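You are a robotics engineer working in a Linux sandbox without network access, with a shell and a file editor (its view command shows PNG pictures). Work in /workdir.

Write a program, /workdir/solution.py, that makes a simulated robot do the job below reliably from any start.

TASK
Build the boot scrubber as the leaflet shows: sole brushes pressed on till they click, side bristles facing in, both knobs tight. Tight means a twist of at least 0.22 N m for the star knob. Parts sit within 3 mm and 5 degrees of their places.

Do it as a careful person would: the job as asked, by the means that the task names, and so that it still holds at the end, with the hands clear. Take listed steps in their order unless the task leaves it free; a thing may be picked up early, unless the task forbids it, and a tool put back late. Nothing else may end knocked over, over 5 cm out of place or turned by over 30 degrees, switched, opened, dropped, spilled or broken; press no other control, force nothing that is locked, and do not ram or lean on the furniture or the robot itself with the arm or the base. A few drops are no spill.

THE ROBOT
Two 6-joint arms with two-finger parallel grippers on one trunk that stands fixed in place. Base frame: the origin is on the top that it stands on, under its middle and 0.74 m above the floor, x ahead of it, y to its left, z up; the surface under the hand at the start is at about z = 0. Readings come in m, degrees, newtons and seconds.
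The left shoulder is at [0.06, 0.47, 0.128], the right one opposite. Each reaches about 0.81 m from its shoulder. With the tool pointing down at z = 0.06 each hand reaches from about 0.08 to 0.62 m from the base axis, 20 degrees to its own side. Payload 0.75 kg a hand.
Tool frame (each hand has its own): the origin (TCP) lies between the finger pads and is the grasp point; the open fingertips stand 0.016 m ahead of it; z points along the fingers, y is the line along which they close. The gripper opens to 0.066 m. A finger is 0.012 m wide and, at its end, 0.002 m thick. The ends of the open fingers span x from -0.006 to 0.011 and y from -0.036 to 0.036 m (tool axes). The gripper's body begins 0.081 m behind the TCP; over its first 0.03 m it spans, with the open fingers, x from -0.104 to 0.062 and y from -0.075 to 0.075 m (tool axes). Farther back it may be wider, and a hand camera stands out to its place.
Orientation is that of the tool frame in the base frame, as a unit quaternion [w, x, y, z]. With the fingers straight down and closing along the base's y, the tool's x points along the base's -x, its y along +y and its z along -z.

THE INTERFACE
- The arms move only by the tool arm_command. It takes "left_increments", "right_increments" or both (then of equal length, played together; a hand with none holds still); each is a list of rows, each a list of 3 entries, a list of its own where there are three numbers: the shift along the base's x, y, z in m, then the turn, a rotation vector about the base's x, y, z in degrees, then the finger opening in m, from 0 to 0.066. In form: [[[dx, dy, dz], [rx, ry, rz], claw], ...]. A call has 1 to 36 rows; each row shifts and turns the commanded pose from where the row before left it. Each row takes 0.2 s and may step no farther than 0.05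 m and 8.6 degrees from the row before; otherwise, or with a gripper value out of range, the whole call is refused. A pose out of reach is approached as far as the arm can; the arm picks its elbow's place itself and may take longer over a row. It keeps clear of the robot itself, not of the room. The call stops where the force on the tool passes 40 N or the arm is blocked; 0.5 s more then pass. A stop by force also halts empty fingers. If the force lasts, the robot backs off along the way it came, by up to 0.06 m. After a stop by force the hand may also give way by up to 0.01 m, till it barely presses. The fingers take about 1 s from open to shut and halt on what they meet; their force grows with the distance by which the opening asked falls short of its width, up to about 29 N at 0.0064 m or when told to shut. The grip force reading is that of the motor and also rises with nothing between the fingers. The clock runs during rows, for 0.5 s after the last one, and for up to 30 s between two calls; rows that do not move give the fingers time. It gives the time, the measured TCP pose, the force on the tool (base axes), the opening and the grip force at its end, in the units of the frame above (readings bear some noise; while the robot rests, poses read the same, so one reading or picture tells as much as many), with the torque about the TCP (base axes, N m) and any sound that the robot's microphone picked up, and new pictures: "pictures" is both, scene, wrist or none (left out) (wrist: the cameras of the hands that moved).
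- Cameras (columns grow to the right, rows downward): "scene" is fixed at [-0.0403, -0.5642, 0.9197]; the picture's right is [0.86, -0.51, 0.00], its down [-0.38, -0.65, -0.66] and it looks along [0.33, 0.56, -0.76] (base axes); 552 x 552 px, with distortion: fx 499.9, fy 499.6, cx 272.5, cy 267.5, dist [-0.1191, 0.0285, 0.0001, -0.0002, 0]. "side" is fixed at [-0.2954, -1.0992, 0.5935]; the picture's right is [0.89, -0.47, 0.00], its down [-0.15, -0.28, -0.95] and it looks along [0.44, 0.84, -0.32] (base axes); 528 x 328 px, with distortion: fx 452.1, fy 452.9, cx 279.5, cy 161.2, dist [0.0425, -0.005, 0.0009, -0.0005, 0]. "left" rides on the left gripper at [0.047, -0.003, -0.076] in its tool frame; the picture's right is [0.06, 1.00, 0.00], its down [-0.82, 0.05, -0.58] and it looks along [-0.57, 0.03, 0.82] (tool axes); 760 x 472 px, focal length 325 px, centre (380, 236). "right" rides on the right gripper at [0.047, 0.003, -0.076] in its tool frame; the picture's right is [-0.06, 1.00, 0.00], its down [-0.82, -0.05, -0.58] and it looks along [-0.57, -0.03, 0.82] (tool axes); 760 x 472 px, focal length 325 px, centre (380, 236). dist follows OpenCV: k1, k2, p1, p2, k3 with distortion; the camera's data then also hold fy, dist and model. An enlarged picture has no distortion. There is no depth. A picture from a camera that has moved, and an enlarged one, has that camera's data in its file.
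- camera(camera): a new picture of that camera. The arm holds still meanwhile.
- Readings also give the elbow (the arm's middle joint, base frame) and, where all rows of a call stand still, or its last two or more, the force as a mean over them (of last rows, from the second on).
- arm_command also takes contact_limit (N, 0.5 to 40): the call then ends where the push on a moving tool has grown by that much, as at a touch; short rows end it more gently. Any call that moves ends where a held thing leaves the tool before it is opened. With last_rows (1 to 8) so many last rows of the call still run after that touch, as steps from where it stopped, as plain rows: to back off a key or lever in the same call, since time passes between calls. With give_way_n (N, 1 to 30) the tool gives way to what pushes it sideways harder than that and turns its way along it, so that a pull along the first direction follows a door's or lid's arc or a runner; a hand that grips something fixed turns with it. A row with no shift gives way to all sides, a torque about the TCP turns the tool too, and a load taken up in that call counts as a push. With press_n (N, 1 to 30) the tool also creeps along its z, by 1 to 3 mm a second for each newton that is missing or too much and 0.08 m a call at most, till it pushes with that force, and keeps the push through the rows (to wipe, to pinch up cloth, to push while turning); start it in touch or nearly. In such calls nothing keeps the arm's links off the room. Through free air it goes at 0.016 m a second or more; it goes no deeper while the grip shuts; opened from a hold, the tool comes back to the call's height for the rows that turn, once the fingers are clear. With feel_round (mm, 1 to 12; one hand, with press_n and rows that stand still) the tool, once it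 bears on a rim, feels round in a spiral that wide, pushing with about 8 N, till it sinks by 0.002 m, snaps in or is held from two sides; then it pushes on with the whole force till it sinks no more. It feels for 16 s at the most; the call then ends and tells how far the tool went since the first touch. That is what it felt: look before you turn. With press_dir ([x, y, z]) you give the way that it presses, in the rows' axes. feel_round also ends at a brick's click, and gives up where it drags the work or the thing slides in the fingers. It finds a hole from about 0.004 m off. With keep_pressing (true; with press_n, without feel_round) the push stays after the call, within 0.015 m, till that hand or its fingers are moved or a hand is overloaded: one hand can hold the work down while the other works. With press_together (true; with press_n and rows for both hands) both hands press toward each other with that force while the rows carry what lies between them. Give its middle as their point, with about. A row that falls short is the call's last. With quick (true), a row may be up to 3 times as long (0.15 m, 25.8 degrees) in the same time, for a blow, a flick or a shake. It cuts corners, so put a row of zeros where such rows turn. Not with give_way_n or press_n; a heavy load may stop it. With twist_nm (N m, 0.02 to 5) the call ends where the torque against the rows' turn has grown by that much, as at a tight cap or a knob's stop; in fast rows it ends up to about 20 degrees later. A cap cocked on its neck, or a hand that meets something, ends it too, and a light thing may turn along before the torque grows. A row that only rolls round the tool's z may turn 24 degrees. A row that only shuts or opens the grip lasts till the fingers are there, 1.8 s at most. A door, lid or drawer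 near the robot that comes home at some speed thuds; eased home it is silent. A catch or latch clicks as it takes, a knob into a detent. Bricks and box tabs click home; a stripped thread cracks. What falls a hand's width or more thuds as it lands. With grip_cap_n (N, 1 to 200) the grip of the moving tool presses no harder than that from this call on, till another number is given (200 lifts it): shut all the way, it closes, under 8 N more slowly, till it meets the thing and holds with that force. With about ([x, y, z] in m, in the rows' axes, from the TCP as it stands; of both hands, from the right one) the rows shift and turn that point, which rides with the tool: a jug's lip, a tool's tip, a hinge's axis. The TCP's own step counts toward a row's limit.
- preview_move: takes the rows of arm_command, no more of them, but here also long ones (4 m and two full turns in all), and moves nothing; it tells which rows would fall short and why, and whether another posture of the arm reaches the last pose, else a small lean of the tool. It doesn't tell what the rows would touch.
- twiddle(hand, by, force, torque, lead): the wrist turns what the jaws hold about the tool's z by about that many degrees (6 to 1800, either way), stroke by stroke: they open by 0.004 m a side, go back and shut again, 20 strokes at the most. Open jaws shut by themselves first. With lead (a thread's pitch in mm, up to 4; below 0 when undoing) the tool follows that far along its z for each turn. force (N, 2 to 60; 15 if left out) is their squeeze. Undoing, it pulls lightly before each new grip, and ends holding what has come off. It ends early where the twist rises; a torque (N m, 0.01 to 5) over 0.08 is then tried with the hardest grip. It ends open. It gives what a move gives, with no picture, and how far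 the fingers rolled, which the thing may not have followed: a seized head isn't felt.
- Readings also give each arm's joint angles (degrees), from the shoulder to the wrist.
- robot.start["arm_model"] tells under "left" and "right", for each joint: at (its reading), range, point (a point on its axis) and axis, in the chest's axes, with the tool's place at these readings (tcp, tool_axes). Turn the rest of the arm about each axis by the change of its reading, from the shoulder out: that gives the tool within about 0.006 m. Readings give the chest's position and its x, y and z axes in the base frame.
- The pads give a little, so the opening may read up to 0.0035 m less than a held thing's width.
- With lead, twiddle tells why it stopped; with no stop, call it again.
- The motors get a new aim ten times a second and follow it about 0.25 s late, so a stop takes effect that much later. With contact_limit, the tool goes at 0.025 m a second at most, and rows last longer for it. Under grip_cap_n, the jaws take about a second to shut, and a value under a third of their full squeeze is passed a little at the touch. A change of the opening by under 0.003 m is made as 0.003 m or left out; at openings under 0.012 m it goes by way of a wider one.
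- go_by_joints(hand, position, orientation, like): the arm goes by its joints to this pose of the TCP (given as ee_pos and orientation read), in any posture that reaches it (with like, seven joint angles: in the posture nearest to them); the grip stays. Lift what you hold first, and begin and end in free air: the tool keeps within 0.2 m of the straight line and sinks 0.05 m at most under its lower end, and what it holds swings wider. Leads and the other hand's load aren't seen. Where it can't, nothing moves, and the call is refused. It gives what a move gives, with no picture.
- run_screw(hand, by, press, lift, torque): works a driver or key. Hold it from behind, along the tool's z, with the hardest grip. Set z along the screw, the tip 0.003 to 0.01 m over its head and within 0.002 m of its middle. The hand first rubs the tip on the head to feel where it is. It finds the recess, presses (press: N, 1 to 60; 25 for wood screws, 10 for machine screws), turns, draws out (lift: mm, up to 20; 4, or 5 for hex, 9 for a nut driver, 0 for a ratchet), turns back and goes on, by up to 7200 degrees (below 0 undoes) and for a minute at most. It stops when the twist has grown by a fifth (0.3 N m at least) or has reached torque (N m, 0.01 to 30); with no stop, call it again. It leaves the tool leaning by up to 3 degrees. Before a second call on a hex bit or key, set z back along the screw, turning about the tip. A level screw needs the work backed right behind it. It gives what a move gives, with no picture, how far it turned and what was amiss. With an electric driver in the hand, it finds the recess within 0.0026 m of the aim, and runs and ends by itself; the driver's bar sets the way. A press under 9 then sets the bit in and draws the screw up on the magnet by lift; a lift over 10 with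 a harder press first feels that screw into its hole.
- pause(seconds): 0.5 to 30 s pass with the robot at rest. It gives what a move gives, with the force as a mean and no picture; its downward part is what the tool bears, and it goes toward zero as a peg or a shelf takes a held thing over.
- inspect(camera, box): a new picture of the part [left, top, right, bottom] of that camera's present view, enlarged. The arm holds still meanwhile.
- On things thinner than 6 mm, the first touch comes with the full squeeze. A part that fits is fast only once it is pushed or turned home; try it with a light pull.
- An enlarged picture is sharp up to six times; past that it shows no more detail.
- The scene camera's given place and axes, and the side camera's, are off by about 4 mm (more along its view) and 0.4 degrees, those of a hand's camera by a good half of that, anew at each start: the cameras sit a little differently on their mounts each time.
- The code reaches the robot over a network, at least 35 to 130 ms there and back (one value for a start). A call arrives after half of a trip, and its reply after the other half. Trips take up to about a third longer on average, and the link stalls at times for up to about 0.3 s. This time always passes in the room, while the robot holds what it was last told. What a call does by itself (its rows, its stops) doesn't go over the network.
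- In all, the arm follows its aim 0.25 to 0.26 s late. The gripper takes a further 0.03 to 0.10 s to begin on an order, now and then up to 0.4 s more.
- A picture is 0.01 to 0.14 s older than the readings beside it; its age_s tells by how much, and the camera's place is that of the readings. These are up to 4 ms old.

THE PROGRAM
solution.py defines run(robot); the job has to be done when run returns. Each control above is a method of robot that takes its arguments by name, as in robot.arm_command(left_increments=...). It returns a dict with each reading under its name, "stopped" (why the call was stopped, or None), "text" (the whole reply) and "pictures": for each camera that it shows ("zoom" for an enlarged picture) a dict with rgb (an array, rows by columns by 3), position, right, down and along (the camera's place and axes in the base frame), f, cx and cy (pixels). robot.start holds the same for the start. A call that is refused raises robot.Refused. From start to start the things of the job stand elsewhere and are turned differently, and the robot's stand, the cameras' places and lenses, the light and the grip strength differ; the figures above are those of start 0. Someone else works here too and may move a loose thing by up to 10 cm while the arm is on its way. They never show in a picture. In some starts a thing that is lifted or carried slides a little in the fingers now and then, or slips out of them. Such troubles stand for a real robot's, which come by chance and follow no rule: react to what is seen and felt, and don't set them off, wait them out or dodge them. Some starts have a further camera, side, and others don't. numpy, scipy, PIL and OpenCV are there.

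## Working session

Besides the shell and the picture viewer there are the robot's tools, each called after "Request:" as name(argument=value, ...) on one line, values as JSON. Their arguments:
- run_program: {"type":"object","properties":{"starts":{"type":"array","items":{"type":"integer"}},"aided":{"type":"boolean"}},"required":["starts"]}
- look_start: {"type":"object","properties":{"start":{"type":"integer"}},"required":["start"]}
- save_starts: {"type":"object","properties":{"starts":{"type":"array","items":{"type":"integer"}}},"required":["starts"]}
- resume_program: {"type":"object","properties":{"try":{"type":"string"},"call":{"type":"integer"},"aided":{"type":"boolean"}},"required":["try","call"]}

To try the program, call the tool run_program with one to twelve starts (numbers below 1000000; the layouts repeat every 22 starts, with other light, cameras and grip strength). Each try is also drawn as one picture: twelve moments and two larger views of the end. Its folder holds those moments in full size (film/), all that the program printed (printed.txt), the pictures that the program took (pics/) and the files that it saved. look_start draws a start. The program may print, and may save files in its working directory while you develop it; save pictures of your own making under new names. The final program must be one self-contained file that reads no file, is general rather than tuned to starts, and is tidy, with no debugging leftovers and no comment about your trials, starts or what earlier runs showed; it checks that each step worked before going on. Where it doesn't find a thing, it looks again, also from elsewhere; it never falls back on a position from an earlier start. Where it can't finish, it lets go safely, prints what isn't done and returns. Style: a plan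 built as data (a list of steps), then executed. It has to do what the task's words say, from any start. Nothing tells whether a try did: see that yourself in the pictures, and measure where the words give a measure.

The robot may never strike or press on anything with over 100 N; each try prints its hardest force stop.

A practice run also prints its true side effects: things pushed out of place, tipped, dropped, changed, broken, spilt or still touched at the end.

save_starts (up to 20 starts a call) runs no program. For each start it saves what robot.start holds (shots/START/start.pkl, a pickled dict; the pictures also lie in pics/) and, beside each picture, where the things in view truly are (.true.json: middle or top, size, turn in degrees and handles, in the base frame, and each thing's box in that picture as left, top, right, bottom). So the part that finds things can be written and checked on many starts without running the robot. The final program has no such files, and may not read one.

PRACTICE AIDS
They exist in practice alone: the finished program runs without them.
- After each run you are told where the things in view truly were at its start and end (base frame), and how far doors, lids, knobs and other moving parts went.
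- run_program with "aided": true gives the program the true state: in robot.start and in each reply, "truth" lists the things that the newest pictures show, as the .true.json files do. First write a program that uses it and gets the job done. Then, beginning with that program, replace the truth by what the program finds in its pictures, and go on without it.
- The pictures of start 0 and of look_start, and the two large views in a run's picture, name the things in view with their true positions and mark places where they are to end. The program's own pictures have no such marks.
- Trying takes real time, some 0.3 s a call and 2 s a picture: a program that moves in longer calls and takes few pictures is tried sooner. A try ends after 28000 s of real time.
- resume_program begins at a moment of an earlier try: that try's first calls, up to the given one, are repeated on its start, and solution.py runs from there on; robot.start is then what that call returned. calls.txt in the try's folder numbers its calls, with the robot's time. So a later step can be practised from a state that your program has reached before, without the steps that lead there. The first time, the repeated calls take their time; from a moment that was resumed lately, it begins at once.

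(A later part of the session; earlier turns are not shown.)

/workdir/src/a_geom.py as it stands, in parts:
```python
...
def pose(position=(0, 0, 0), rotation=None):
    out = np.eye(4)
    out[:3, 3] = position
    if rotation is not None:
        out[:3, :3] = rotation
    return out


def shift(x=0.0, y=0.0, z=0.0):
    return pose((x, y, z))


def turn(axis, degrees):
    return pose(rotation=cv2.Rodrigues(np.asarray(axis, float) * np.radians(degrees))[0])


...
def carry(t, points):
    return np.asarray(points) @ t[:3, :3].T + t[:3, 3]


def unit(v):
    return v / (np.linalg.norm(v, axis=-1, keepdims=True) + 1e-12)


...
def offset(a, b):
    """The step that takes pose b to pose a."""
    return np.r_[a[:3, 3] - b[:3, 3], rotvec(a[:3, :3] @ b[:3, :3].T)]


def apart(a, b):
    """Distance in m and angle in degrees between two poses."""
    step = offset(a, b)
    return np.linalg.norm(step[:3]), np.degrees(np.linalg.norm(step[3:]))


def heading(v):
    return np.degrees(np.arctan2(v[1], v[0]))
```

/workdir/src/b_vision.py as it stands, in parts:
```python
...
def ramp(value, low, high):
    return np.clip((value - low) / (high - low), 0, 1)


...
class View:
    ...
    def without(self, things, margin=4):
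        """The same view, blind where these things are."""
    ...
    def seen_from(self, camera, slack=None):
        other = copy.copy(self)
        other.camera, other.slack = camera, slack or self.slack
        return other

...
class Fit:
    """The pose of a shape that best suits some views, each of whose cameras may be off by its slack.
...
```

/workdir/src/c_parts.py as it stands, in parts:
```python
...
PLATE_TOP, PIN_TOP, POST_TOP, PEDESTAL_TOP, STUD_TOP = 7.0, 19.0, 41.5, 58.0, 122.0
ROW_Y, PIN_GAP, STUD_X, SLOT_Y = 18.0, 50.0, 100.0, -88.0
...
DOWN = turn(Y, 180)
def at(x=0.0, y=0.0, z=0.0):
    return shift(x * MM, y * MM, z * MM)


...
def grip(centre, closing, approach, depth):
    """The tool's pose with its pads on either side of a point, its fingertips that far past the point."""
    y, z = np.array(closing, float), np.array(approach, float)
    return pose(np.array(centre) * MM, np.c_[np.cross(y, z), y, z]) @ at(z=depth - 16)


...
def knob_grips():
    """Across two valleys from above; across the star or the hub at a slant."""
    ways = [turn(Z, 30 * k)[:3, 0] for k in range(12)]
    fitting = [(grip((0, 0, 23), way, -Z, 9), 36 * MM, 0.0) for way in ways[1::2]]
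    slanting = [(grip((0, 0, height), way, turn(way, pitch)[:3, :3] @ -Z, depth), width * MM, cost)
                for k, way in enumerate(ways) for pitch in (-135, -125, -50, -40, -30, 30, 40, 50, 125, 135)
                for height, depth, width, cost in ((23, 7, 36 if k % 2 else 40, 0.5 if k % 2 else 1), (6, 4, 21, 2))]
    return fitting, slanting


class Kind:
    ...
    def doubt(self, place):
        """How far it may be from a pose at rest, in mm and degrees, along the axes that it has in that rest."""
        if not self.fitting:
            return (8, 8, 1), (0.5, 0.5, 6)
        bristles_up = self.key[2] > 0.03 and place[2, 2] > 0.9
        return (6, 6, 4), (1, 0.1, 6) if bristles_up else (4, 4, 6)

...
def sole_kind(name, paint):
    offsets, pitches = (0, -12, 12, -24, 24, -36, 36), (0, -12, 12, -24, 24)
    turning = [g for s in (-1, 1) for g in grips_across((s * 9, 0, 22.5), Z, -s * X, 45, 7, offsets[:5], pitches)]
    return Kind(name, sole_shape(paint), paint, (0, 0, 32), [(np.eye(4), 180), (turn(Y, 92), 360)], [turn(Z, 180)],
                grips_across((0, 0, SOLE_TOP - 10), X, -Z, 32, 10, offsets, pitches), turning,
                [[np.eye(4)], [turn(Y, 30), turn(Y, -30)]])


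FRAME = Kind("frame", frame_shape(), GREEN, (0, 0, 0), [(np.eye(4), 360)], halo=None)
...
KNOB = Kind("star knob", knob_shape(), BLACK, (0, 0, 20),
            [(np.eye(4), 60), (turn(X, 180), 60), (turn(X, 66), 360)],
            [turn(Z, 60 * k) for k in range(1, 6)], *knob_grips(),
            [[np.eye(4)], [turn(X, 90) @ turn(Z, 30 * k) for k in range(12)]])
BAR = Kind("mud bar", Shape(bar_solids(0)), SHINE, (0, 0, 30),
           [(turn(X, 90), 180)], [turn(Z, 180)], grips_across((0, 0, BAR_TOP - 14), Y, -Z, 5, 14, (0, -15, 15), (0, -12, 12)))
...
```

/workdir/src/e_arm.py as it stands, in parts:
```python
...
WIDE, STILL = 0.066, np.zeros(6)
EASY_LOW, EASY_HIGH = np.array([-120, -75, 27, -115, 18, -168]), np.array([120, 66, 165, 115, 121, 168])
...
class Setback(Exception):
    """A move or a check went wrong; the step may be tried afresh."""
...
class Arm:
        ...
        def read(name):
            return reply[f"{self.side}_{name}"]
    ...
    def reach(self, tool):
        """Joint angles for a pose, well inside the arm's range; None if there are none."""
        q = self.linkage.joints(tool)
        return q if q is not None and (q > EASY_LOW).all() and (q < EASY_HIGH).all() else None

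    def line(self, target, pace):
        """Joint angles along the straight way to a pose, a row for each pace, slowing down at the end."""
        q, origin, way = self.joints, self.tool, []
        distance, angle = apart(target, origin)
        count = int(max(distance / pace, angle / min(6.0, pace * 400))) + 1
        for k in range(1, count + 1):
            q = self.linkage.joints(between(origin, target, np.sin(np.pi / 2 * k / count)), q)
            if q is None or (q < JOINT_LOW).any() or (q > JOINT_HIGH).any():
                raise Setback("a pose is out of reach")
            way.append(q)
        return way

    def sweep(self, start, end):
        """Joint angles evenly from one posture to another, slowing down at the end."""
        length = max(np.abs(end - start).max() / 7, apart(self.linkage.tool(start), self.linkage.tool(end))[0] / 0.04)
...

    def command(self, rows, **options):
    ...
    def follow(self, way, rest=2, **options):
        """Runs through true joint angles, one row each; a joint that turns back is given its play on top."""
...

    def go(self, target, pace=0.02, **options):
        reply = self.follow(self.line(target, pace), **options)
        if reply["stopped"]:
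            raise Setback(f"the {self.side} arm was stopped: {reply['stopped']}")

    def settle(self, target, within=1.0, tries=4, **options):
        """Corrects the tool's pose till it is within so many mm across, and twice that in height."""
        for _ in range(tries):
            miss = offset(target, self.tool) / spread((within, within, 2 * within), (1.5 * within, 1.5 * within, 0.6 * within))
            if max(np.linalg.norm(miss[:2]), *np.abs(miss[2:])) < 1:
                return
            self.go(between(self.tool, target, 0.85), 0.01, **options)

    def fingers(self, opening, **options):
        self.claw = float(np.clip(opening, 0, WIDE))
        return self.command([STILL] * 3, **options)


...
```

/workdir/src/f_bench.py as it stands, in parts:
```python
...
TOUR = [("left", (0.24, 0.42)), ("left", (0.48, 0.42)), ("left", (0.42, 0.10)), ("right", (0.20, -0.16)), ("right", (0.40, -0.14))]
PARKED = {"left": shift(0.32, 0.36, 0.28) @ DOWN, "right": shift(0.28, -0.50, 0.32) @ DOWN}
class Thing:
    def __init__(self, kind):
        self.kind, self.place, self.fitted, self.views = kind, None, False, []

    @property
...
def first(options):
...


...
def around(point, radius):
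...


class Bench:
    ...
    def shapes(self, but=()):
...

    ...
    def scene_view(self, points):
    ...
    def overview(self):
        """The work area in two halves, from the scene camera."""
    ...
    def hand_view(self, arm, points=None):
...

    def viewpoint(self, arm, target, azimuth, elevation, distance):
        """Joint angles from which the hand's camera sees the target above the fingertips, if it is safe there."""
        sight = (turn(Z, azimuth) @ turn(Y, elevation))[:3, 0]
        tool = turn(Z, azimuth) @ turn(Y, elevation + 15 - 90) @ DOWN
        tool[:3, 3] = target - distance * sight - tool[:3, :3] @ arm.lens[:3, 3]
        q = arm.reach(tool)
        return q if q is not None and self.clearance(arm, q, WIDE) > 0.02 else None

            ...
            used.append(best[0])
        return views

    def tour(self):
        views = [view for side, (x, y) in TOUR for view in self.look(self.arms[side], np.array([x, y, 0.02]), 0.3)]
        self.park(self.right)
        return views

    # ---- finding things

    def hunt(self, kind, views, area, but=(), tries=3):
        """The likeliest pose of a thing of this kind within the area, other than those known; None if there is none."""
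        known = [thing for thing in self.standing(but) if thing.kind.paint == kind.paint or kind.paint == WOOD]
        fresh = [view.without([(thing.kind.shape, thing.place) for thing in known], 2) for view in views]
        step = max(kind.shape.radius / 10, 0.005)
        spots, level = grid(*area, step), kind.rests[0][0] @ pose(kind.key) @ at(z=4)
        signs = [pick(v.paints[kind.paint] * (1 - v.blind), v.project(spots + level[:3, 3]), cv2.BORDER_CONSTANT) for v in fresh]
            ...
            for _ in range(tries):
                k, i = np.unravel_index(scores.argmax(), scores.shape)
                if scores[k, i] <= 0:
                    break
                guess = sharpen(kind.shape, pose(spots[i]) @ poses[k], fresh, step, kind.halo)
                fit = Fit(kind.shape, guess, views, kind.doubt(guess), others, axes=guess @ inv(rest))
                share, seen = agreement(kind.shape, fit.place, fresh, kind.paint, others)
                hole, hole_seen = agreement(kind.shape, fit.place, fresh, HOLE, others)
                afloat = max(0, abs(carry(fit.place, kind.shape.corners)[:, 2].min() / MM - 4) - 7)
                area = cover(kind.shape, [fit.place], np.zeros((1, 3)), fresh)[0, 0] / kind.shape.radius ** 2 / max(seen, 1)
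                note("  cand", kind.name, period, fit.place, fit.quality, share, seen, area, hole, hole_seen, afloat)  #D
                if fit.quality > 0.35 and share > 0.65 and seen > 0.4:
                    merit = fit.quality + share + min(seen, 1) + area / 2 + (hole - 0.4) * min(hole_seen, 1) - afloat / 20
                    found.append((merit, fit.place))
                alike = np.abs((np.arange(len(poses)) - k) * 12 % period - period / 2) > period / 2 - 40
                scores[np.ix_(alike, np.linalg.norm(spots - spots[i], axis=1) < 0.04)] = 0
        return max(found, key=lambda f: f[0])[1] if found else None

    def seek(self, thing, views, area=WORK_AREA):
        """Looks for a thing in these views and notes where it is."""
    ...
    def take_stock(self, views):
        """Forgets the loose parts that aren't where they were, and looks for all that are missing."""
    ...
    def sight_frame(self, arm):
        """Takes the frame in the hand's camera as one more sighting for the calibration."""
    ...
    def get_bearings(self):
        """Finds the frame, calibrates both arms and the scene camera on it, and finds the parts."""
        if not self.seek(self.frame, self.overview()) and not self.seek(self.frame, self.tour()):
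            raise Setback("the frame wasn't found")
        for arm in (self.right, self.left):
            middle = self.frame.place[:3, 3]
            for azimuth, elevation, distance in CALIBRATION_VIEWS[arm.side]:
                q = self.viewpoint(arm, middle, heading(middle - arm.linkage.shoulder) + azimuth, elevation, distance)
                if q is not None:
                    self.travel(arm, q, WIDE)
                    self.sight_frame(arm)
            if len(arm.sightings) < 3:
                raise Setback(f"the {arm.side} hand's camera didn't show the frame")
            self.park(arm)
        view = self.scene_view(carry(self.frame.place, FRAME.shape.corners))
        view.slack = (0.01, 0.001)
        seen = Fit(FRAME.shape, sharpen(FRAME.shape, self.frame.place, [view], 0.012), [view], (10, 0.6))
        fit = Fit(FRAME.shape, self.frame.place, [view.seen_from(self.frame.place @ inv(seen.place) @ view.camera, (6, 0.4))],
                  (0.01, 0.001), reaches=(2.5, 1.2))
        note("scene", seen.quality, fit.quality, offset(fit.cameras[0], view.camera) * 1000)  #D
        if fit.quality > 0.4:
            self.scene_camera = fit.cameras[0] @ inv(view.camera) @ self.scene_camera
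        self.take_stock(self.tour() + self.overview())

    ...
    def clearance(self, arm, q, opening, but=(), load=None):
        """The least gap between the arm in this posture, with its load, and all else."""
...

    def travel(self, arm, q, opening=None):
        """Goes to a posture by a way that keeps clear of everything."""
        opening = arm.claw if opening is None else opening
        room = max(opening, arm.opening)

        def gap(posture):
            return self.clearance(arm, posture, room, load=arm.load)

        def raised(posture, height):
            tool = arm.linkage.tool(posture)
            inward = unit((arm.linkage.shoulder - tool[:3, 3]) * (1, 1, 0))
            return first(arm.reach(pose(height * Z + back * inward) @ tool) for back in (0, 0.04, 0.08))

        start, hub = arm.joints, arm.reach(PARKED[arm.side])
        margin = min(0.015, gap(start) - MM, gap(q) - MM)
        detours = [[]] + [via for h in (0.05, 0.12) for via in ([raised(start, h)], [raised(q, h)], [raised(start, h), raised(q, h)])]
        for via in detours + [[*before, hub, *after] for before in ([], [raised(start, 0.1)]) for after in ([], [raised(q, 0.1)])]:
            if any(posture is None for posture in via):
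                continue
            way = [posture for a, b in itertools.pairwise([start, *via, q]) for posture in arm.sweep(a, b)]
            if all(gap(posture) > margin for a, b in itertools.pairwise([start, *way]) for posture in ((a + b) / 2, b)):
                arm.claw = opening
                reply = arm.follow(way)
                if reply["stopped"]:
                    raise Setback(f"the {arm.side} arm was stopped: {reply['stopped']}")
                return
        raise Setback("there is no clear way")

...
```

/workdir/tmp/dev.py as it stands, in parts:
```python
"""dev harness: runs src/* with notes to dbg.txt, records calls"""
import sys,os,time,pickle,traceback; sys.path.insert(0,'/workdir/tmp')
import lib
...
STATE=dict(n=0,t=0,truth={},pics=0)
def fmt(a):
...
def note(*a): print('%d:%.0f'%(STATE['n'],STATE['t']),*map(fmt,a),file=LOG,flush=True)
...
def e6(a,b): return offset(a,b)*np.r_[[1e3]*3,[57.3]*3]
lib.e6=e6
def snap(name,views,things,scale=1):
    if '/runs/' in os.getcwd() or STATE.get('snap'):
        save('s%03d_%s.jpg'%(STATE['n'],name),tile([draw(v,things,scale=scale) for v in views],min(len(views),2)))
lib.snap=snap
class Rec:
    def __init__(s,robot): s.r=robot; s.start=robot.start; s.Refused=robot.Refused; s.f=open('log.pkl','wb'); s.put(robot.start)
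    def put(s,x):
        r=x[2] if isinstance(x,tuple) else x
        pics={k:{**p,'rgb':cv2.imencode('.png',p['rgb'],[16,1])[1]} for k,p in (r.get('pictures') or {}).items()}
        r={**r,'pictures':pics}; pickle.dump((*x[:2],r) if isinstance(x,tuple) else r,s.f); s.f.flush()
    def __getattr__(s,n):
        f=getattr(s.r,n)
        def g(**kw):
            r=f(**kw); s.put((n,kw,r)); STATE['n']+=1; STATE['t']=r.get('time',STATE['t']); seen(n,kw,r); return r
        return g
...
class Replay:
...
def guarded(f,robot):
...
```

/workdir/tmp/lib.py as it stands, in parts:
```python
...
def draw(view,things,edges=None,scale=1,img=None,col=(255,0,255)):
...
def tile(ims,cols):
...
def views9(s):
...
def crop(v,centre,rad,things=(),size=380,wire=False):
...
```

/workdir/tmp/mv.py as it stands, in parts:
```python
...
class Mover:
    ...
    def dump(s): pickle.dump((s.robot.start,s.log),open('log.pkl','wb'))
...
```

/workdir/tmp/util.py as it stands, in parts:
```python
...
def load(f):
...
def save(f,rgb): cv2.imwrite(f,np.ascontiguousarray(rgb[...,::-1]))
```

```bash
cd /workdir; cat > tmp/ed.py <<'E'
V='/workdir/src/b_vision.py'; P='/workdir/src/c_parts.py'; K='/workdir/src/d_kin.py'; A='/workdir/src/e_arm.py'; B='/workdir/src/f_bench.py'; W='/workdir/src/g_work.py'; J='/workdir/src/h_job.py'
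def sub(f,a,b):
    s=open(f).read(); assert s.count(a)==1,(f,a,s.count(a)); open(f,'w').write(s.replace(a,b))
def span(f,a,b,new):
    """replace from the start of a up to the start of b"""
    s=open(f).read(); assert s.count(a)==1,(f,a,s.count(a)); i=s.index(a); j=s.index(b,i+1) if b else len(s); open(f,'w').write(s[:i]+new+s[j:])
E
python3 - <<'E'
import sys; sys.path.insert(0,'/workdir/tmp')
from ed import *
span(B,"    def viewpoint(","    # ---- finding things",'''    def viewpoint(self, arm, target, azimuth, elevation, distance, spin=0):
        """Joint angles from which the hand's camera sees the target above the fingertips; None if there are none."""
        sight = (turn(Z, azimuth) @ turn(Y, elevation))[:3, 0]
        tool = turn(sight, spin) @ turn(Z, azimuth) @ turn(Y, elevation + 16 - 90) @ DOWN
        tool[:3, 3] = target - distance * sight - tool[:3, :3] @ arm.lens[:3, 3]
        return arm.reach(tool)

    def try_travel(self, arm, q):
        """Takes the open hand to a posture if it is safe there and on the way."""
        way = self.route(arm, q, WIDE) if q is not None and self.clearance(arm, q, WIDE) > 0.02 else None
        if way:
            arm.claw = WIDE
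            arm.run(way)
        return bool(way)

    def look(self, arm, target, distance, azimuths, elevation=62):
        """Views of a point from the hand's camera, as nearly in these directions as the arm can."""
        views, azimuths = [], list(azimuths)
        self.make_room(arm)
        while azimuths:
            options = [(q, azimuth, 2 * abs(aside) + 5 * abs(higher) + 1000 * farther + 40 * arm.strain(q))
                       for azimuth in azimuths for aside in (0, -25, 25, -55, 55) for higher in (0, 12, -12, 24)
                       for farther in (0, 0.06) for spin in range(0, 360, 45) if elevation + higher <= 90
                       for q in [self.viewpoint(arm, target, azimuth + aside, elevation + higher, distance + farther, spin)]
                       if q is not None]
            options.sort(key=lambda option: option[2] + np.abs(option[0] - arm.joints).max() / 2)
            reached = first(azimuth for q, azimuth, _ in options[:150] if self.try_travel(arm, q))
            if reached is None:
                break
            azimuths.remove(reached)
            views.append(self.hand_view(arm))
        return views

    def tour(self):
        views = []
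        for side, (x, y) in TOUR:
            arm, point = self.arms[side], np.array([x, y, 0.02])
            views += self.look(arm, point, 0.3, [heading(point - arm.linkage.shoulder)], 72)
        self.park(self.right)
        return views

''')
sub(B,"""                q = self.viewpoint(arm, middle, heading(middle - arm.linkage.shoulder) + azimuth, elevation, distance)
                if q is not None:
                    self.travel(arm, q, WIDE)
                    self.sight_frame(arm)
""","""                if self.try_travel(arm, self.viewpoint(arm, middle, heading(middle - arm.linkage.shoulder) + azimuth, elevation, distance)):
                    self.sight_frame(arm)
""")
span(B,"    def travel(",None,'''    def route(self, arm, q, opening):
        """A way to a posture that keeps clear of everything; None if there is none."""
        def gap(posture):
            return self.clearance(arm, posture, max(opening, arm.opening), load=arm.load)

        def raised(posture, height):
            tool = arm.linkage.tool(posture)
            inward = unit((arm.linkage.shoulder - tool[:3, 3]) * (1, 1, 0))
            return first(arm.reach(pose(height * Z + back * inward) @ tool) for back in (0, 0.04, 0.08))

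        start, hub = arm.joints, arm.reach(PARKED[arm.side])
        margin = min(0.015, gap(start) - MM, gap(q) - MM)
        detours = [[]] + [via for h in (0.05, 0.12) for via in ([raised(start, h)], [raised(q, h)], [raised(start, h), raised(q, h)])]
        for via in detours + [[*before, hub, *after] for before in ([], [raised(start, 0.1)]) for after in ([], [raised(q, 0.1)])]:
            if any(posture is None for posture in via):
                continue
            way = [posture for a, b in itertools.pairwise([start, *via, q]) for posture in arm.sweep(a, b)]
            if all(gap(posture) > margin for a, b in itertools.pairwise([start, *way]) for posture in ((a + b) / 2, b)):
                return way
        return None

    def travel(self, arm, q, opening=None):
        opening = arm.claw if opening is None else opening
        way = None if q is None else self.route(arm, q, opening)
        if way is None:
            raise Setback("there is no clear way")
        arm.claw = opening
        arm.run(way)

    def park(self, arm):
        if apart(arm.tool, PARKED[arm.side])[0] > 0.03:
            self.travel(arm, arm.reach(PARKED[arm.side]))

    def make_room(self, arm):
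        self.park(self.right if arm is self.left else self.left)
''')
sub(B,"""                afloat = max(0, abs(carry(fit.place, kind.shape.corners)[:, 2].min() / MM - 4) - 7)
""","""                afloat = max(0, abs(carry(fit.place, kind.shape.corners)[:, 2].min() / MM - 4) - 7)
                afloat += max(0, np.degrees(np.arccos(min(1, fit.place[2, :3] @ rest[2, :3]))) - 7)
""")
span(A,"    def go(self","    def settle(",'''    def run(self, way, **options):
        reply = self.follow(way, **options)
        if reply["stopped"]:
            raise Setback(f"the {self.side} arm was stopped: {reply['stopped']}")

    def go(self, target, pace=0.02, **options):
        self.run(self.line(target, pace), **options)

''')
sub(A,'''    def line(self, target, pace):''','''    @staticmethod
    def strain(q):
        """How near a posture is to the ends of the arm's range: 0 for not at all."""
        return float((ramp(np.minimum(q - EASY_LOW, EASY_HIGH - q), 25, 0) ** 2).sum())

    def line(self, target, pace):''')
# knob grips: the hub only from its own side
span(P,"    slanting = [","    return fitting, slanting",'''    slanting = [(grip((0, 0, height), way, turn(way, s * pitch)[:3, :3] @ -Z, depth), width * MM, cost)
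                for k, way in enumerate(ways) for s in (-1, 1)
                for pitches, height, depth, width, cost in (((25, 35, 45), 23, 7, 36 if k % 2 else 40, 0.5 if k % 2 else 1),
                                                            ((125, 135), 5, 4, 21, 1)) for pitch in pitches]
''')
sub(P,"[turn(X, 90) @ turn(Z, 30 * k) for k in range(12)]","[turn(X, 80) @ turn(Z, 30 * k) for k in range(12)]")
sub(P,"[turn(Y, 30), turn(Y, -30)]","[turn(Y, 32), turn(Y, -32)]")
E
cat > src/g_work.py <<'E'


# ---------------------------------------------------------------- picking up and setting down

BACK_OFF, LIFT = 0.05, 0.06
IN_HAND_DOUBT = (4, 0.5, 3), (0.5, 4, 0.5)


class Move:
    """An arm, a grip (the tool's pose in the thing's axes), the openings for taking and letting go, and where the thing goes."""

    def __init__(self, arm, grip_pose, width, taking, leaving, target):
        self.arm, self.grip, self.width, self.taking, self.leaving, self.target = arm, grip_pose, width, taking, leaving, target


def raised(place, height):
    return pose(height * Z) @ place


class Handler(Bench):
    """Finds, picks up, turns and sets down the loose parts."""

    def stance(self, arm, tool, rise):
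        """The cost of working at this pose of the tool, with room to back off and to rise; None if out of reach."""
        if tool[2, 2] > -0.45:
            return None
        postures = []
        for place in (tool, tool @ shift(z=-BACK_OFF), raised(tool, rise)):
            postures.append(arm.reach(place))
            if postures[-1] is None or np.abs(postures[-1] - postures[0]).max() > 45:
                return None
        return 2 * max(arm.strain(q) for q in postures) + abs(postures[0][3]) / 60

    def leeway(self, arm, tool, thing, openings, rise):
        """The first of these openings that is clear of all else at this pose, and a cost for a close shave; None if none is."""
        for place in (tool @ shift(z=-BACK_OFF), raised(tool, rise)):
            if self.clearance(arm, arm.reach(place), openings[-1], (thing,)) < 0.006:
                return None
        gaps = []
        for k, opening in enumerate(openings):
            gaps.append((min(0.008, self.clearance(arm, arm.reach(tool), opening, (thing,))) - k * MM, k))
            if gaps[-1][0] >= 0.004:
                break
        gap, k = max(gaps)
        return (openings[k], (0.008 - gap) / 0.003) if gap + k * MM > 0.0015 else None

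    def plan(self, thing, place, grips, targets, rise, accept=lambda target: True):
        """The cheapest move of a thing from a pose to one of the (target, cost) pairs; None if there is none."""
        options, moves = [], []
        for arm, (index, (grip_pose, width, cost)) in itertools.product(self.arms.values(), enumerate(grips)):
            at_pick = self.stance(arm, place @ grip_pose, LIFT)
            for target, extra in targets if at_pick is not None else ():
                at_target = self.stance(arm, target @ grip_pose, rise)
                if at_target is not None:
                    swing = np.abs(arm.reach(place @ grip_pose) - arm.reach(target @ grip_pose)).max()
                    options.append((cost + extra + at_pick + at_target + swing / 200, arm.side, index, target))

        @functools.cache
        def at_start(side, index):
            grip_pose, width, _ = grips[index]
            openings = [min(WIDE, width + spare) for spare in (0.022, 0.015, 0.009)]
            return self.leeway(self.arms[side], place @ grip_pose, thing, openings, LIFT)

        for cost, side, index, target in sorted(options, key=lambda option: option[0]):
            if moves and cost + 1 > min(total for total, _ in moves):
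                break
            arm, (grip_pose, width, _) = self.arms[side], grips[index]
            taking = at_start(side, index)
            leaving = taking and self.leeway(arm, target @ grip_pose, thing, [width + 0.011, width + 0.007], rise)
            if leaving and accept(target):
                moves.append((cost + taking[1] + leaving[1], Move(arm, grip_pose, width, taking[0], leaving[0], target)))
        note("plan", thing.kind.name, len(options), len(moves), *[(round(c, 1), m.arm.side, fmt(m.grip), fmt(m.target), m.taking, m.leaving) for c, m in sorted(moves, key=lambda m: m[0])[:1]])  #D
        return min(moves, key=lambda move: move[0])[1] if moves else None

    def nearest_arm(self, thing):
        return min(self.arms.values(), key=lambda arm: np.linalg.norm(thing.middle - arm.linkage.shoulder) - 0.05 * (arm is self.left))

    def examine(self, thing):
        """Looks closely at a thing, and all round if it isn't where it was."""
        for attempt in range(3):
            if thing.place is None:
                self.take_stock(self.overview() + (self.tour() if attempt else []))
            if thing.place is not None:
                arm, middle = self.nearest_arm(thing), thing.middle
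                if thing.kind is KNOB:
                    distance, across = 0.2, heading(middle - arm.linkage.shoulder) + 90
                else:
                    distance, across = 0.27, heading(thing.place[:3, 0 if thing.kind is BAR else 1]) + 90
                thing.views = self.look(arm, middle, distance, (across, across + 180))
                found = thing.views and self.seek(thing, thing.views, [(v - 0.05, v + 0.05) for v in middle[:2]])
                snap(thing.kind.name[:5], thing.views, [(thing.kind.shape, thing.place)] if found else [], middle)  #D
                if found:
                    return
                thing.place = None
        raise Setback(f"the {thing.kind.name} wasn't found")

    def take(self, thing, move):
        """Checks from just above that the thing is still there, grips it and lifts it."""
        arm, kind = move.arm, thing.kind
        self.make_room(arm)
        self.travel(arm, arm.reach(thing.place @ move.grip @ shift(z=-BACK_OFF)), WIDE)
        views = [self.hand_view(arm)] + [view.seen_from(view.camera, (1.5, 0.3)) for view in thing.views]
        fit = Fit(kind.shape, thing.place, views, kind.doubt(thing.place), self.shapes((thing,)), (6, 3, 1.5))
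        note("pre", fit.place, fit.qualities, e6(fit.place, thing.place))  #D
        snap("pre", views[:1], [(kind.shape, fit.place)])  #D
        if fit.qualities[0] < 0.3:
            thing.place = None
            raise Setback(f"the {kind.name} has moved")
        thing.place, tool = fit.place, fit.place @ move.grip
        arm.claw = move.taking
        arm.go(tool @ shift(z=-0.03))
        arm.settle(tool @ shift(z=-0.03), 1.5, 2)
        arm.go(tool, 0.005, contact_limit=20)
        arm.settle(tool, 1.2, 3, contact_limit=20)
        miss = offset(inv(tool) @ arm.tool, np.eye(4))
        note("at grip", miss * 1000, arm.force)  #D
        if np.linalg.norm(miss[:3]) > 0.006:
            raise Setback(f"the fingers didn't get round the {kind.name}")
        arm.fingers(0)
        note("shut", arm.opening, move.width, arm.force, e6(arm.tool, tool))  #D
        arm.load = thing, inv(move.grip @ shift(miss[0], 0, miss[2]))
        self.check_grip(move)
        arm.go(raised(arm.tool, LIFT), 0.012)
        thing.place = None
        note("lifted", arm.opening, arm.force)  #D
        self.check_grip(move)

    def check_grip(self, move):
        arm = move.arm
        if not max(0.0008, move.width - 0.009) < arm.opening < move.width + 0.005:
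            raise Setback(f"the {arm.load[0].kind.name} isn't held as it should be")

    def let_go(self, move, place=None):
        arm, (thing, hold) = move.arm, move.arm.load
        thing.place, arm.load = arm.tool @ hold if place is None else place, None
        arm.fingers(move.leaving)
        arm.go(arm.tool @ shift(z=-BACK_OFF), 0.01)

    def check_frame(self):
        """Makes sure by the scene camera where the frame is, and with it what is fitted to it."""
        view = self.scene_view(carry(self.frame.place, FRAME.shape.corners))
        fit = Fit(FRAME.shape, self.frame.place, [view], ((5, 5, 0.1), (0.05, 0.05, 2)), self.shapes((self.frame,)))
        note("frame", fit.quality, e6(fit.place, self.frame.place))  #D
        if fit.quality > 0.4:
            self.frame.place = fit.place
        else:
            was = self.frame.place
            if not self.seek(self.frame, self.overview()):
                self.frame.place = was
                raise Setback("the frame wasn't found")
        for thing in self.parts:
            if thing.fitted:
                thing.place = self.frame.place @ thing.seat
        return view

    def line_up(self, move, seat, rise):
        """Holds the part over its seat, measures it and the frame there, and gives the tool's pose that seats it."""
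        arm, (thing, hold) = move.arm, move.arm.load
        shape = thing.kind.shape
        self.travel(arm, arm.reach(raised(self.frame.place @ seat, rise) @ inv(hold)))
        self.check_grip(move)
        held, others = (shape, arm.tool @ hold), self.shapes((self.frame,))
        views = [self.hand_view(arm), self.scene_view(np.vstack([carry(self.frame.place, FRAME.shape.corners), carry(held[1], shape.corners)]))]
        frame = Fit(FRAME.shape, self.frame.place, [view.without([held], 8).seen_from(view.camera, slack)
                                                    for view, slack in zip(views, ((0.01, 0.001), (2, 0.2)))],
                    ((3, 3, 1), (0.3, 0.3, 1)), others, (6, 3, 1.5))
        views = [view.seen_from(camera, slack) for view, camera, slack in zip(views, frame.cameras, ((0.5, 0.05), (0.3, 0.01)))]
        part = Fit(shape, held[1], views, IN_HAND_DOUBT, others + [(FRAME.shape, frame.place)], axes=arm.tool)
        note("line_up", frame.qualities, e6(frame.place, self.frame.place), part.qualities, e6(inv(arm.tool) @ part.place, hold))  #D
        snap("hover", [v.seen_from(c) for v, c in zip(views, part.cameras)], [(shape, part.place), (FRAME.shape, frame.place)])  #D
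        arm.load = thing, inv(arm.tool) @ part.place
        return frame.place @ seat @ inv(arm.load[1])
E
python3 - <<'E'
import sys; sys.path.insert(0,'/workdir/tmp')
from ed import *
sub(B,"        self.kind, self.place, self.fitted, self.views = kind, None, False, []\n","        self.kind, self.place, self.seat, self.views = kind, None, None, []\n\n    @property\n    def fitted(self):\n        return self.seat is not None\n")
sub(B,'''        def raised(posture, height):
            tool''','''        def above(posture, height):
            tool''')
s=open(B).read().replace('raised(start','above(start').replace('raised(q','above(q'); open(B,'w').write(s)
D='/workdir/tmp/dev.py'
span(D,"def snap(","class Rec",'''def snap(name,views,things,at=None,rad=.1):
    if views and ('/runs/' in os.getcwd() or STATE.get('snap')):
        ims=[draw(v,things) if at is None else crop(v,at,rad if not name.startswith('star') else .04,things,420) for v in views]
        save(('' if '/runs/' in os.getcwd() else '/workdir/tmp/')+'s%03d_%s.jpg'%(STATE['n'],name.replace(' ','')),tile(ims,min(len(views),3)))
lib.snap=snap; lib.fmt=fmt
KINDS={k.name:k for k in vars(lib).values() if isinstance(k,Kind)}
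def keep(b,**more):
    """save the bench's knowledge at this call"""
    things=[b.frame,b.board,b.holder,*b.parts]
    d=dict(things=[{k:v for k,v in vars(t).items() if k not in('kind','views')} for t in things],more=more,
           arms=[{**{k:v for k,v in vars(a).items() if k not in('robot','linkage','load','reply')},'load':a.load and (things.index(a.load[0]),a.load[1])} for a in b.arms.values()],
           own={k:v for k,v in vars(b).items() if k not in('robot','arms','left','right','frame','board','holder','parts')})
    if '/runs/' in os.getcwd(): pickle.dump(d,open('k%03d.pkl'%STATE['n'],'wb'))
    note('KEPT',*more.values())
lib.keep=keep
def restore(cls,robot,d,n):
    S=pickle.load(open(f'/workdir/runs/{d}/k{n:03d}.pkl','rb'))
    now=robot.start; robot.start=pickle.load(open('/workdir/shots/0/start.pkl','rb')); b=cls(robot); robot.start=now
    things=[b.frame,b.board,b.holder,*b.parts]; STATE['n']=n
    for t,v in zip(things,S['things']): vars(t).update(v)
    for a,v in zip(b.arms.values(),S['arms']):
        vars(a).update(v); a.load=v['load'] and (things[v['load'][0]],v['load'][1])
    vars(b).update(S['own'])
    return b,S['more']
''')
E
cat > solution.py <<'E'
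import sys; sys.path.insert(0,'/workdir/tmp')
from dev import *
def job(robot):
    b=Handler(robot); b.get_bearings(); keep(b)
    note([a.zeros.round(2) for a in b.arms.values()])
    t=b.parts[0]; seat=at(0,ROW_Y,PLATE_TOP); K=t.kind
    b.examine(t)
    m=b.plan(t,t.place,K.fitting,[(b.frame.place@seat@tw,0) for tw in K.twins],.063)
    b.take(t,m); arm=m.arm
    tool=b.line_up(m,inv(b.frame.place)@m.target,.063)
    arm.go(raised(tool,.018),.008); arm.settle(raised(tool,.018),.5,5); note('over',e6(arm.tool,tool),arm.force)
    keep(b,tool=tool)
    snap('over',[b.hand_view(arm),b.scene_view(around(arm.tool[:3,3],.1))],[(K.shape,arm.tool@arm.load[1])])
    for k in range(14):
        arm.command([np.r_[0,0,-.003,0,0,0],STILL,STILL]); note('down',3*k+3,e6(arm.tool,tool),arm.force,arm.opening)
    snap('down',[b.hand_view(arm),b.scene_view(around(arm.tool[:3,3],.1))],[(K.shape,arm.tool@arm.load[1])])
    arm.command([np.r_[0,0,.02,0,0,0],STILL,STILL]); note('up',e6(arm.tool,tool),arm.force)
    b.let_go(m); b.park(arm)
def run(robot): guarded(job,robot)
E
cat > tmp/t22.py <<'E'
import sys,time; sys.path.insert(0,'/workdir/tmp')
from dev import *
for s in (3,17):
    D=views9(s); b=Handler(Replay(f'/workdir/runs/009_start{s}'))
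    for t,(n,p) in zip((b.frame,b.board,b.holder,*b.parts),D['stock']): t.place=p
    for t,seat,rise in zip(b.parts,(at(0,18,7),at(100,18,83)@turn(Z,180),at(-100,18,83),at(50,18,7),at(-50,18,7),at(100,18,108),at(-100,18,108),at(0,-88,7)),(.063,.076,.076,.063,.063,.026,.026,.048)):
        t0=time.time(); b.plan(t,t.place,t.kind.fitting,[(b.frame.place@seat@tw,0) for tw in t.kind.twins],rise); print('   %.1fs'%(time.time()-t0))
E
python3 tmp/t22.py
```

```text
0:0 plan yellow sole brush 140 1 (np.float64(1.3), 'left', '<0.0 -12.0 41.0|y0.0 t180.0>', '<294.3 106.1 10.5|y-177.6 t0.3>', 0.054, 0.043)
   0.2s
0:0 plan side brush 20 1 (np.float64(1.8), 'right', '<16.0 1.0 17.9|y0.0 t168.0>', '<298.5 5.9 86.0|y-177.6 t0.3>', 0.066, 0.065)
   0.0s
0:0 plan side brush 0 0
   0.0s
0:0 plan black sole brush 0 0
   0.0s
0:0 plan black sole brush 0 0
   0.0s
0:0 plan star knob 0 0
   0.0s
0:0 plan star knob 30 1 (np.float64(0.2), 'left', '<0.0 0.0 30.0|y90.0 t180.0>', '<290.0 205.6 112.0|y122.4 t0.3>', 0.058, 0.047)
   0.0s
0:0 plan mud bar 32 1 (np.float64(0.2), 'left', '<0.0 0.0 48.0|y90.0 t180.0>', '<188.4 101.7 10.4|y2.4 t0.3>', 0.027, 0.016)
   0.0s
0:0 plan yellow sole brush 0 0
   0.0s
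0:0 plan side brush 0 0
   0.0s
0:0 plan side brush 10 1 (np.float64(1.2), 'right', '<16.0 0.0 18.0|y180.0 t180.0>', '<255.1 11.1 80.8|y-179.2 t0.4>', 0.066, 0.065)
   0.0s
0:0 plan black sole brush 140 2 (np.float64(3.4), 'left', '<0.0 -36.0 41.0|y0.0 t180.0>', '<253.4 160.6 3.9|y-179.2 t0.4>', 0.054, 0.043)
   0.6s
0:0 plan black sole brush 0 0
   0.0s
0:0 plan star knob 0 0
   0.0s
0:0 plan star knob 36 0
   0.1s
0:0 plan mud bar 36 1 (np.float64(0.1), 'left', '<0.0 0.0 48.0|y90.0 t180.0>', '<360.0 112.0 4.6|y0.8 t0.4>', 0.027, 0.016)
   0.0s
```

Request:
run_program(starts=[3,10])

```text
start 3: the program ran to its end; ended at 167 s after 77 calls; force stops 1, the hardest at 41 N; side effects: none; picture: runs/010_start3/film.png
truly, at the start (base frame, m): scrubber frame middle [0.279, 0.106, 0.061], turned -88.0 degrees; mud bar middle [0.466, 0.134, 0.038], turned -74.0 degrees; blue side brush middle [0.338, -0.109, 0.033], turned -78.0 degrees; blue side brush middle [0.356, -0.195, 0.033], turned -78.0 degrees; black sole brush middle [0.326, 0.371, 0.025], turned -113.0 degrees; yellow sole brush middle [0.317, 0.287, 0.031], turned -92.0 degrees; black sole brush middle [0.361, 0.497, 0.021], turned 89.0 degrees; star knob middle [0.506, 0.386, 0.016], turned -92.0 degrees; star knob middle [0.474, 0.335, 0.023], turned -16.0 degrees; sole brush board middle [0.359, 0.349, 0.004], turned -92.0 degrees; yellow glove cap middle [0.4, -0.385, 0.036], turned -90.0 degrees; blower unit middle [0.316, -0.6, 0.043], turned -90.0 degrees; blue filter cover middle [0.26, -0.348, 0.022], turned -90.0 degrees; orange boot nozzle middle [0.383, -0.311, 0.048], turned -90.0 degrees; short tube middle [0.475, -0.385, 0.052], turned -90.0 degrees; long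 tube middle [0.475, -0.311, 0.082], turned -90.0 degrees
truly, at the end (base frame, m): scrubber frame middle [0.279, 0.106, 0.061], turned -88.0 degrees; mud bar middle [0.466, 0.134, 0.038], turned -74.0 degrees; blue side brush middle [0.338, -0.109, 0.033], turned -78.0 degrees; blue side brush middle [0.356, -0.195, 0.033], turned -78.0 degrees; black sole brush middle [0.326, 0.371, 0.025], turned -113.0 degrees; yellow sole brush middle [0.297, 0.106, 0.032], turned -88.0 degrees; black sole brush middle [0.361, 0.497, 0.021], turned 89.0 degrees; star knob middle [0.506, 0.386, 0.016], turned -92.0 degrees; star knob middle [0.474, 0.335, 0.023], turned -16.0 degrees; sole brush board middle [0.359, 0.349, 0.004], turned -92.0 degrees; blower unit middle [0.316, -0.6, 0.043], turned -90.0 degrees; yellow glove cap middle [0.4, -0.385, 0.036], turned -90.0 degrees; blue filter cover middle [0.26, -0.348, 0.022], turned -90.0 degrees; short tube middle [0.475, -0.385, 0.052], turned -90.0 degrees; orange boot nozzle middle [0.383, -0.311, 0.048], turned -90.0 degrees; cover board middle [0.36, -0.348, 0.012], turned -90.0 degrees

start 10: the program ran to its end; ended at 175 s after 80 calls; force stops 0; side effects: none; picture: runs/010_start10/film.png
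truly, at the start (base frame, m): scrubber frame middle [0.276, 0.116, 0.061], turned -93.0 degrees; mud bar middle [0.481, 0.074, 0.038], turned -88.0 degrees; blue side brush middle [0.447, -0.144, 0.025], turned -25.0 degrees; blue side brush middle [0.172, -0.158, 0.032], turned 122.0 degrees; black sole brush middle [0.29, 0.355, 0.031], turned -90.0 degrees; yellow sole brush middle [0.29, 0.291, 0.031], turned -90.0 degrees; black sole brush middle [0.314, 0.48, 0.022], turned 62.0 degrees; star knob middle [0.502, 0.379, 0.015], turned -153.0 degrees; star knob middle [0.421, 0.512, 0.015], turned 67.0 degrees; yellow glove cap middle [0.4, -0.385, 0.036], turned -90.0 degrees; blower unit middle [0.316, -0.6, 0.043], turned -90.0 degrees; blue filter cover middle [0.26, -0.348, 0.022], turned -90.0 degrees; orange boot nozzle middle [0.383, -0.311, 0.048], turned -90.0 degrees; short tube middle [0.475, -0.385, 0.052], turned -90.0 degrees; long tube middle [0.475, -0.311, 0.082], turned -90.0 degrees; cover board middle [0.36, -0.348, 0.012], turned -90.0 degrees
truly, at the end (base frame, m): scrubber frame middle [0.276, 0.116, 0.061], turned -93.0 degrees; mud bar middle [0.481, 0.074, 0.038], turned -88.0 degrees; blue side brush middle [0.447, -0.144, 0.025], turned -25.0 degrees; blue side brush middle [0.172, -0.158, 0.032], turned 122.0 degrees; black sole brush middle [0.29, 0.355, 0.031], turned -90.0 degrees; yellow sole brush middle [0.292, 0.114, 0.037], turned -95.0 degrees; black sole brush middle [0.314, 0.48, 0.022], turned 62.0 degrees; star knob middle [0.502, 0.379, 0.015], turned -153.0 degrees; star knob middle [0.421, 0.512, 0.015], turned 67.0 degrees; sole brush board middle [0.33, 0.355, 0.004], turned -90.0 degrees; blower unit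 middle [0.316, -0.6, 0.043], turned -90.0 degrees; yellow glove cap middle [0.4, -0.385, 0.036], turned -90.0 degrees; blue filter cover middle [0.26, -0.348, 0.022], turned -90.0 degrees; orange boot nozzle middle [0.383, -0.311, 0.048], turned -90.0 degrees; short tube middle [0.475, -0.385, 0.052], turned -90.0 degrees; cover board middle [0.36, -0.348, 0.012], turned -90.0 degrees
```

```bash
cd /workdir; for s in 3 10; do grep -v cand runs/010_start$s/dbg.txt | cut -c1-230 | tail -42; done; ls runs/010_start3
```

```text
40:93 seek yellow sole brush <313.6 284.7 8.0|y177.9 t0.2>
40:93 seek side brush <340.4 -125.9 29.4|y-168.2 t0.8>
40:93 seek side brush <358.2 -213.0 30.7|y-168.1 t0.6>
40:93 seek black sole brush <378.7 482.8 19.2|y-127.0 t93.2>
40:93 seek black sole brush <333.5 390.2 25.5|y-22.7 t92.9>
40:93 seek star knob <491.0 384.0 9.2|y174.0 t65.1>
40:93 seek star knob <472.1 333.4 6.9|y133.8 t2.1>
40:93 seek board <357.9 347.0 -0.7|y177.8 t0.2>
40:93 seek mud bar <462.6 131.4 7.4|y15.5 t1.5>
40:93 KEPT
40:93 [array([-0.16, -0.09, -0.09,  1.37,  0.22, -0.2 ]), array([ 0.31,  0.23, -0.07, -0.97,  0.68,  0.47])]
44:116 seek yellow sole brush <316.5 284.8 5.1|y177.9 t0.1>
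44:116 plan yellow sole brush 140 2 (np.float64(1.8), 'left', '<0.0 -12.0 41.0|y0.0 t180.0>', '<295.2 105.1 7.1|y-177.7 t0.0>', 0.054, 0.043)
46:125 pre <313.5 285.9 10.2|y177.7 t0.7> [np.float64(0.7439977041066046), np.float64(0.6686494759283369), np.float64(0.855296235374255)] [-2.94 1.05 5.03 0.71 -0.01 -0.19]
48:129 at grip [0.07 0.77 0.45 -0.19 -0.74 -0.43] [-0.10 -0.50 3.10]
49:131 shut 0.0312 0.032 [-2.20 0.40 5.50] [-0.24 0.87 -0.94 0.13 0.07 0.14]
50:133 lifted 0.0312 [0.40 -0.20 -2.90]
53:138 line_up [np.float64(0.6283323440903265), np.float64(0.6641346134344858)] [-0.09 -0.07 0.42 -0.22 -0.04 0.03] [np.float64(0.5658780927859502), np.float64(0.9386298794041082)] [-1.43 -0.60 -0.71 0.39 -0.62 0.15]
55:142 over [0.05 0.13 17.2 0.10 -0.10 -0.01] [-1.80 1.60 0.20]
55:142 KEPT <305.9 106.0 47.2|y92.5 t179.4>
58:144 down 3 [0.75 0.23 15.9 0.21 -0.10 -0.01] [-0.60 0.40 0.20] 0.0312
59:145 down 6 [1.48 -0.77 14.8 -0.13 -0.23 0.00] [0.00 -0.50 0.10] 0.0312
60:146 down 9 [1.09 -1.17 12.8 -0.24 -0.12 0.12] [-2.00 0.10 6.50] 0.0312
61:147 down 12 [0.99 -1.26 12.6 -0.24 -0.23 0.01] [-2.50 1.50 15.0] 0.0312
62:148 down 15 [0.90 -1.76 12.2 -0.36 -0.24 -0.10] [-3.90 3.30 20.2] 0.0312
63:150 down 18 [0.82 -1.95 12.0 -0.69 -0.48 -0.09] [-5.20 4.70 22.8] 0.0312
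64:151 down 21 [0.82 -2.15 11.8 -0.81 -0.48 -0.20] [-5.70 6.60 25.3] 0.0312
65:152 down 24 [0.94 -2.55 11.3 -1.03 -0.60 -0.20] [-6.60 7.90 28.2] 0.0314
66:153 down 27 [1.24 -2.64 10.4 -1.03 -0.72 -0.19] [-7.00 9.30 28.7] 0.0314
67:154 down 30 [1.46 -2.63 9.60 -1.14 -0.84 -0.19] [-8.00 10.4 28.1] 0.0314
68:156 down 33 [1.78 -2.33 8.10 -1.36 -0.96 -0.06] [-8.30 10.8 29.3] 0.0314
69:157 down 36 [2.40 -1.42 5.19 -1.35 -1.08 -0.05] [-8.20 10.7 33.1] 0.0312
70:158    ! arm_command stopped in row 3 (left hand): the force on the tool passed its limit at 41 N (the readings are from after the stop); the commanded pose is now the measured one stops so far: 1, the hardest at 41 N | stopped
70:158 down 39 [2.40 -1.52 5.19 -1.35 -1.08 -0.05] [-0.60 1.50 -1.50] 0.0312
71:159    ! arm_command None stops so far: 1, the hardest at 41 N
71:159 down 42 [2.40 -1.42 5.09 -1.35 -1.08 -0.05] [-1.40 0.20 3.50] 0.0312
74:160    ! arm_command None stops so far: 1, the hardest at 41 N
74:160 up [0.10 1.63 9.90 0.10 -0.11 -0.09] [0.40 0.50 -3.50]
75:162    ! arm_command None stops so far: 1, the hardest at 41 N
76:164    ! arm_command None stops so far: 1, the hardest at 41 N
77:167    ! arm_command None stops so far: 1, the hardest at 41 N
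77:167 real 148 cpu 27.7
15:36 sight left 0.786 [-2.10 0.34 0.04 4.21 0.35 2.20]
17:41 sight left 0.816 [0.01 0.08 -0.05 -0.54 -1.52 1.16]
20:53 sight left 0.894 [0.24 -0.02 0.33 -1.49 2.59 -1.14]
22:57 sight left 0.705 [-0.20 -0.19 -0.12 1.14 -4.47 -3.25]
24:64 sight left 0.812 [0.44 -0.07 -0.46 1.88 2.81 -3.22]
26:70 scene 0.713 0.717 [1.75 -0.38 0.26 1.53 -1.87 -4.32]
40:94 seek yellow sole brush <295.6 288.0 8.3|y179.7 t0.0>
40:94 seek side brush <466.8 -154.0 22.8|y-115.7 t1.8>
40:94 seek side brush <166.2 -145.7 30.7|y32.1 t4.5>
40:94 seek black sole brush <302.7 491.2 20.6|y53.8 t89.9>
40:94 seek black sole brush <297.7 359.7 -1.7|y-180.0 t0.6>
40:94 seek star knob <508.6 375.7 27.6|y-63.7 t179.0>
40:94 seek star knob <415.6 501.2 10.8|y-138.7 t69.1>
40:94 seek board <249.4 -147.0 -0.3|y167.6 t0.5>
40:94 seek mud bar <484.4 70.2 7.1|y1.2 t1.1>
40:94 KEPT
40:94 [array([ 0.57,  0.1 ,  0.18, -0.32, -2.37, -4.85]), array([-0.24,  0.29,  0.25, -0.27, -0.79, -1.71])]
44:118 seek yellow sole brush <296.9 288.1 7.9|y179.7 t0.3>
44:118 plan yellow sole brush 140 5 (np.float64(2.9), 'left', '<0.0 24.0 41.0|y180.0 t180.0>', '<298.6 113.2 7.1|y176.8 t0.1>', 0.054, 0.043)
46:124 pre <299.4 290.8 10.6|y180.0 t1.3> [np.float64(0.54092134435822), np.float64(0.5999381535889979), np.float64(0.7661963426067817)] [2.52 2.73 2.74 1.28 -0.01 0.24]
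48:128 at grip [-0.54 -0.10 -0.28 1.27 6.88 -0.61] [0.70 -0.40 2.20]
49:130 shut 0.0312 0.032 [0.40 -0.50 6.30] [-0.86 -0.02 -0.72 0.18 -0.39 0.02]
50:132 lifted 0.0312 [-0.80 -0.50 -3.20]
53:137 line_up [np.float64(0.6032154475805709), np.float64(0.6701176004338226)] [0.99 0.66 0.23 0.05 -0.20 -0.04] [np.float64(0.6167773870606429), np.float64(0.8964777746019564)] [-2.46 -0.02 1.38 0.05 0.22 0.34]
57:143 over [-0.27 0.10 17.1 0.02 -0.16 -0.06] [-1.60 3.50 -1.10]
57:143 KEPT <277.6 114.9 50.1|y-92.9 t179.9>
60:145 down 3 [-0.18 -0.30 15.5 0.25 -0.04 -0.18] [-1.50 1.80 0.00] 0.0312
61:146 down 6 [0.40 -1.40 13.8 0.02 -0.16 -0.18] [-1.00 1.40 0.10] 0.0312
62:147 down 9 [1.07 -2.72 12.3 -0.09 -0.38 -0.18] [-0.10 0.10 -0.40] 0.0312
63:148 down 12 [1.66 -3.13 11.5 -0.32 -0.61 -0.18] [0.40 -0.30 10.8] 0.0312
64:149 down 15 [1.64 -3.53 11.1 -0.43 -0.73 -0.30] [-0.30 2.10 13.4] 0.0312
65:150 down 18 [1.63 -4.14 10.6 -0.66 -0.85 -0.30] [-1.80 3.30 19.1] 0.0312
66:152 down 21 [1.74 -4.43 10.3 -0.89 -0.85 -0.30] [-2.30 3.40 20.9] 0.0312
67:153 down 24 [1.82 -4.84 9.95 -1.12 -1.08 -0.30] [-3.90 5.30 24.7] 0.0314
68:154 down 27 [2.21 -5.53 9.29 -1.46 -1.20 -0.30] [-5.00 4.50 26.5] 0.0314
69:155 down 30 [2.40 -5.44 7.84 -1.69 -1.43 -0.31] [-2.50 5.20 27.1] 0.0314
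70:156 down 33 [2.89 -5.64 6.76 -1.80 -1.54 -0.31] [-3.30 7.00 25.7] 0.0317
71:158 down 36 [3.19 -5.63 5.10 -2.03 -1.66 -0.20] [-4.40 7.20 27.7] 0.0314
72:159 down 39 [3.88 -6.03 3.30 -2.03 -1.66 -0.31] [-4.50 7.20 27.6] 0.0314
73:160 down 42 [3.96 -6.33 1.42 -2.14 -1.78 -0.20] [-3.00 7.10 31.0] 0.0314
76:161 up [2.31 -4.31 1.13 -1.00 -0.96 -0.31] [1.00 0.10 6.30]
80:175 real 158 cpu 29.8
calls.txt
dbg.txt
film
film.png
k040.pkl
k055.pkl
log.pkl
pics
printed.txt
s044_yello.jpg
s046_pre.jpg
s053_hover.jpg
s057_over.jpg
s073_down.jpg
solution.py
```

```bash
cd /workdir; python3 - <<'E'
import cv2,numpy as np
d='runs/010_start3/'
a=[cv2.imread(d+f) for f in ('s053_hover.jpg','s073_down.jpg')]
print([i.shape for i in a])
cv2.imwrite('tmp/a.jpg',np.vstack(a))
E
```

```text
[(552, 1520, 3), (552, 1520, 3)]
```

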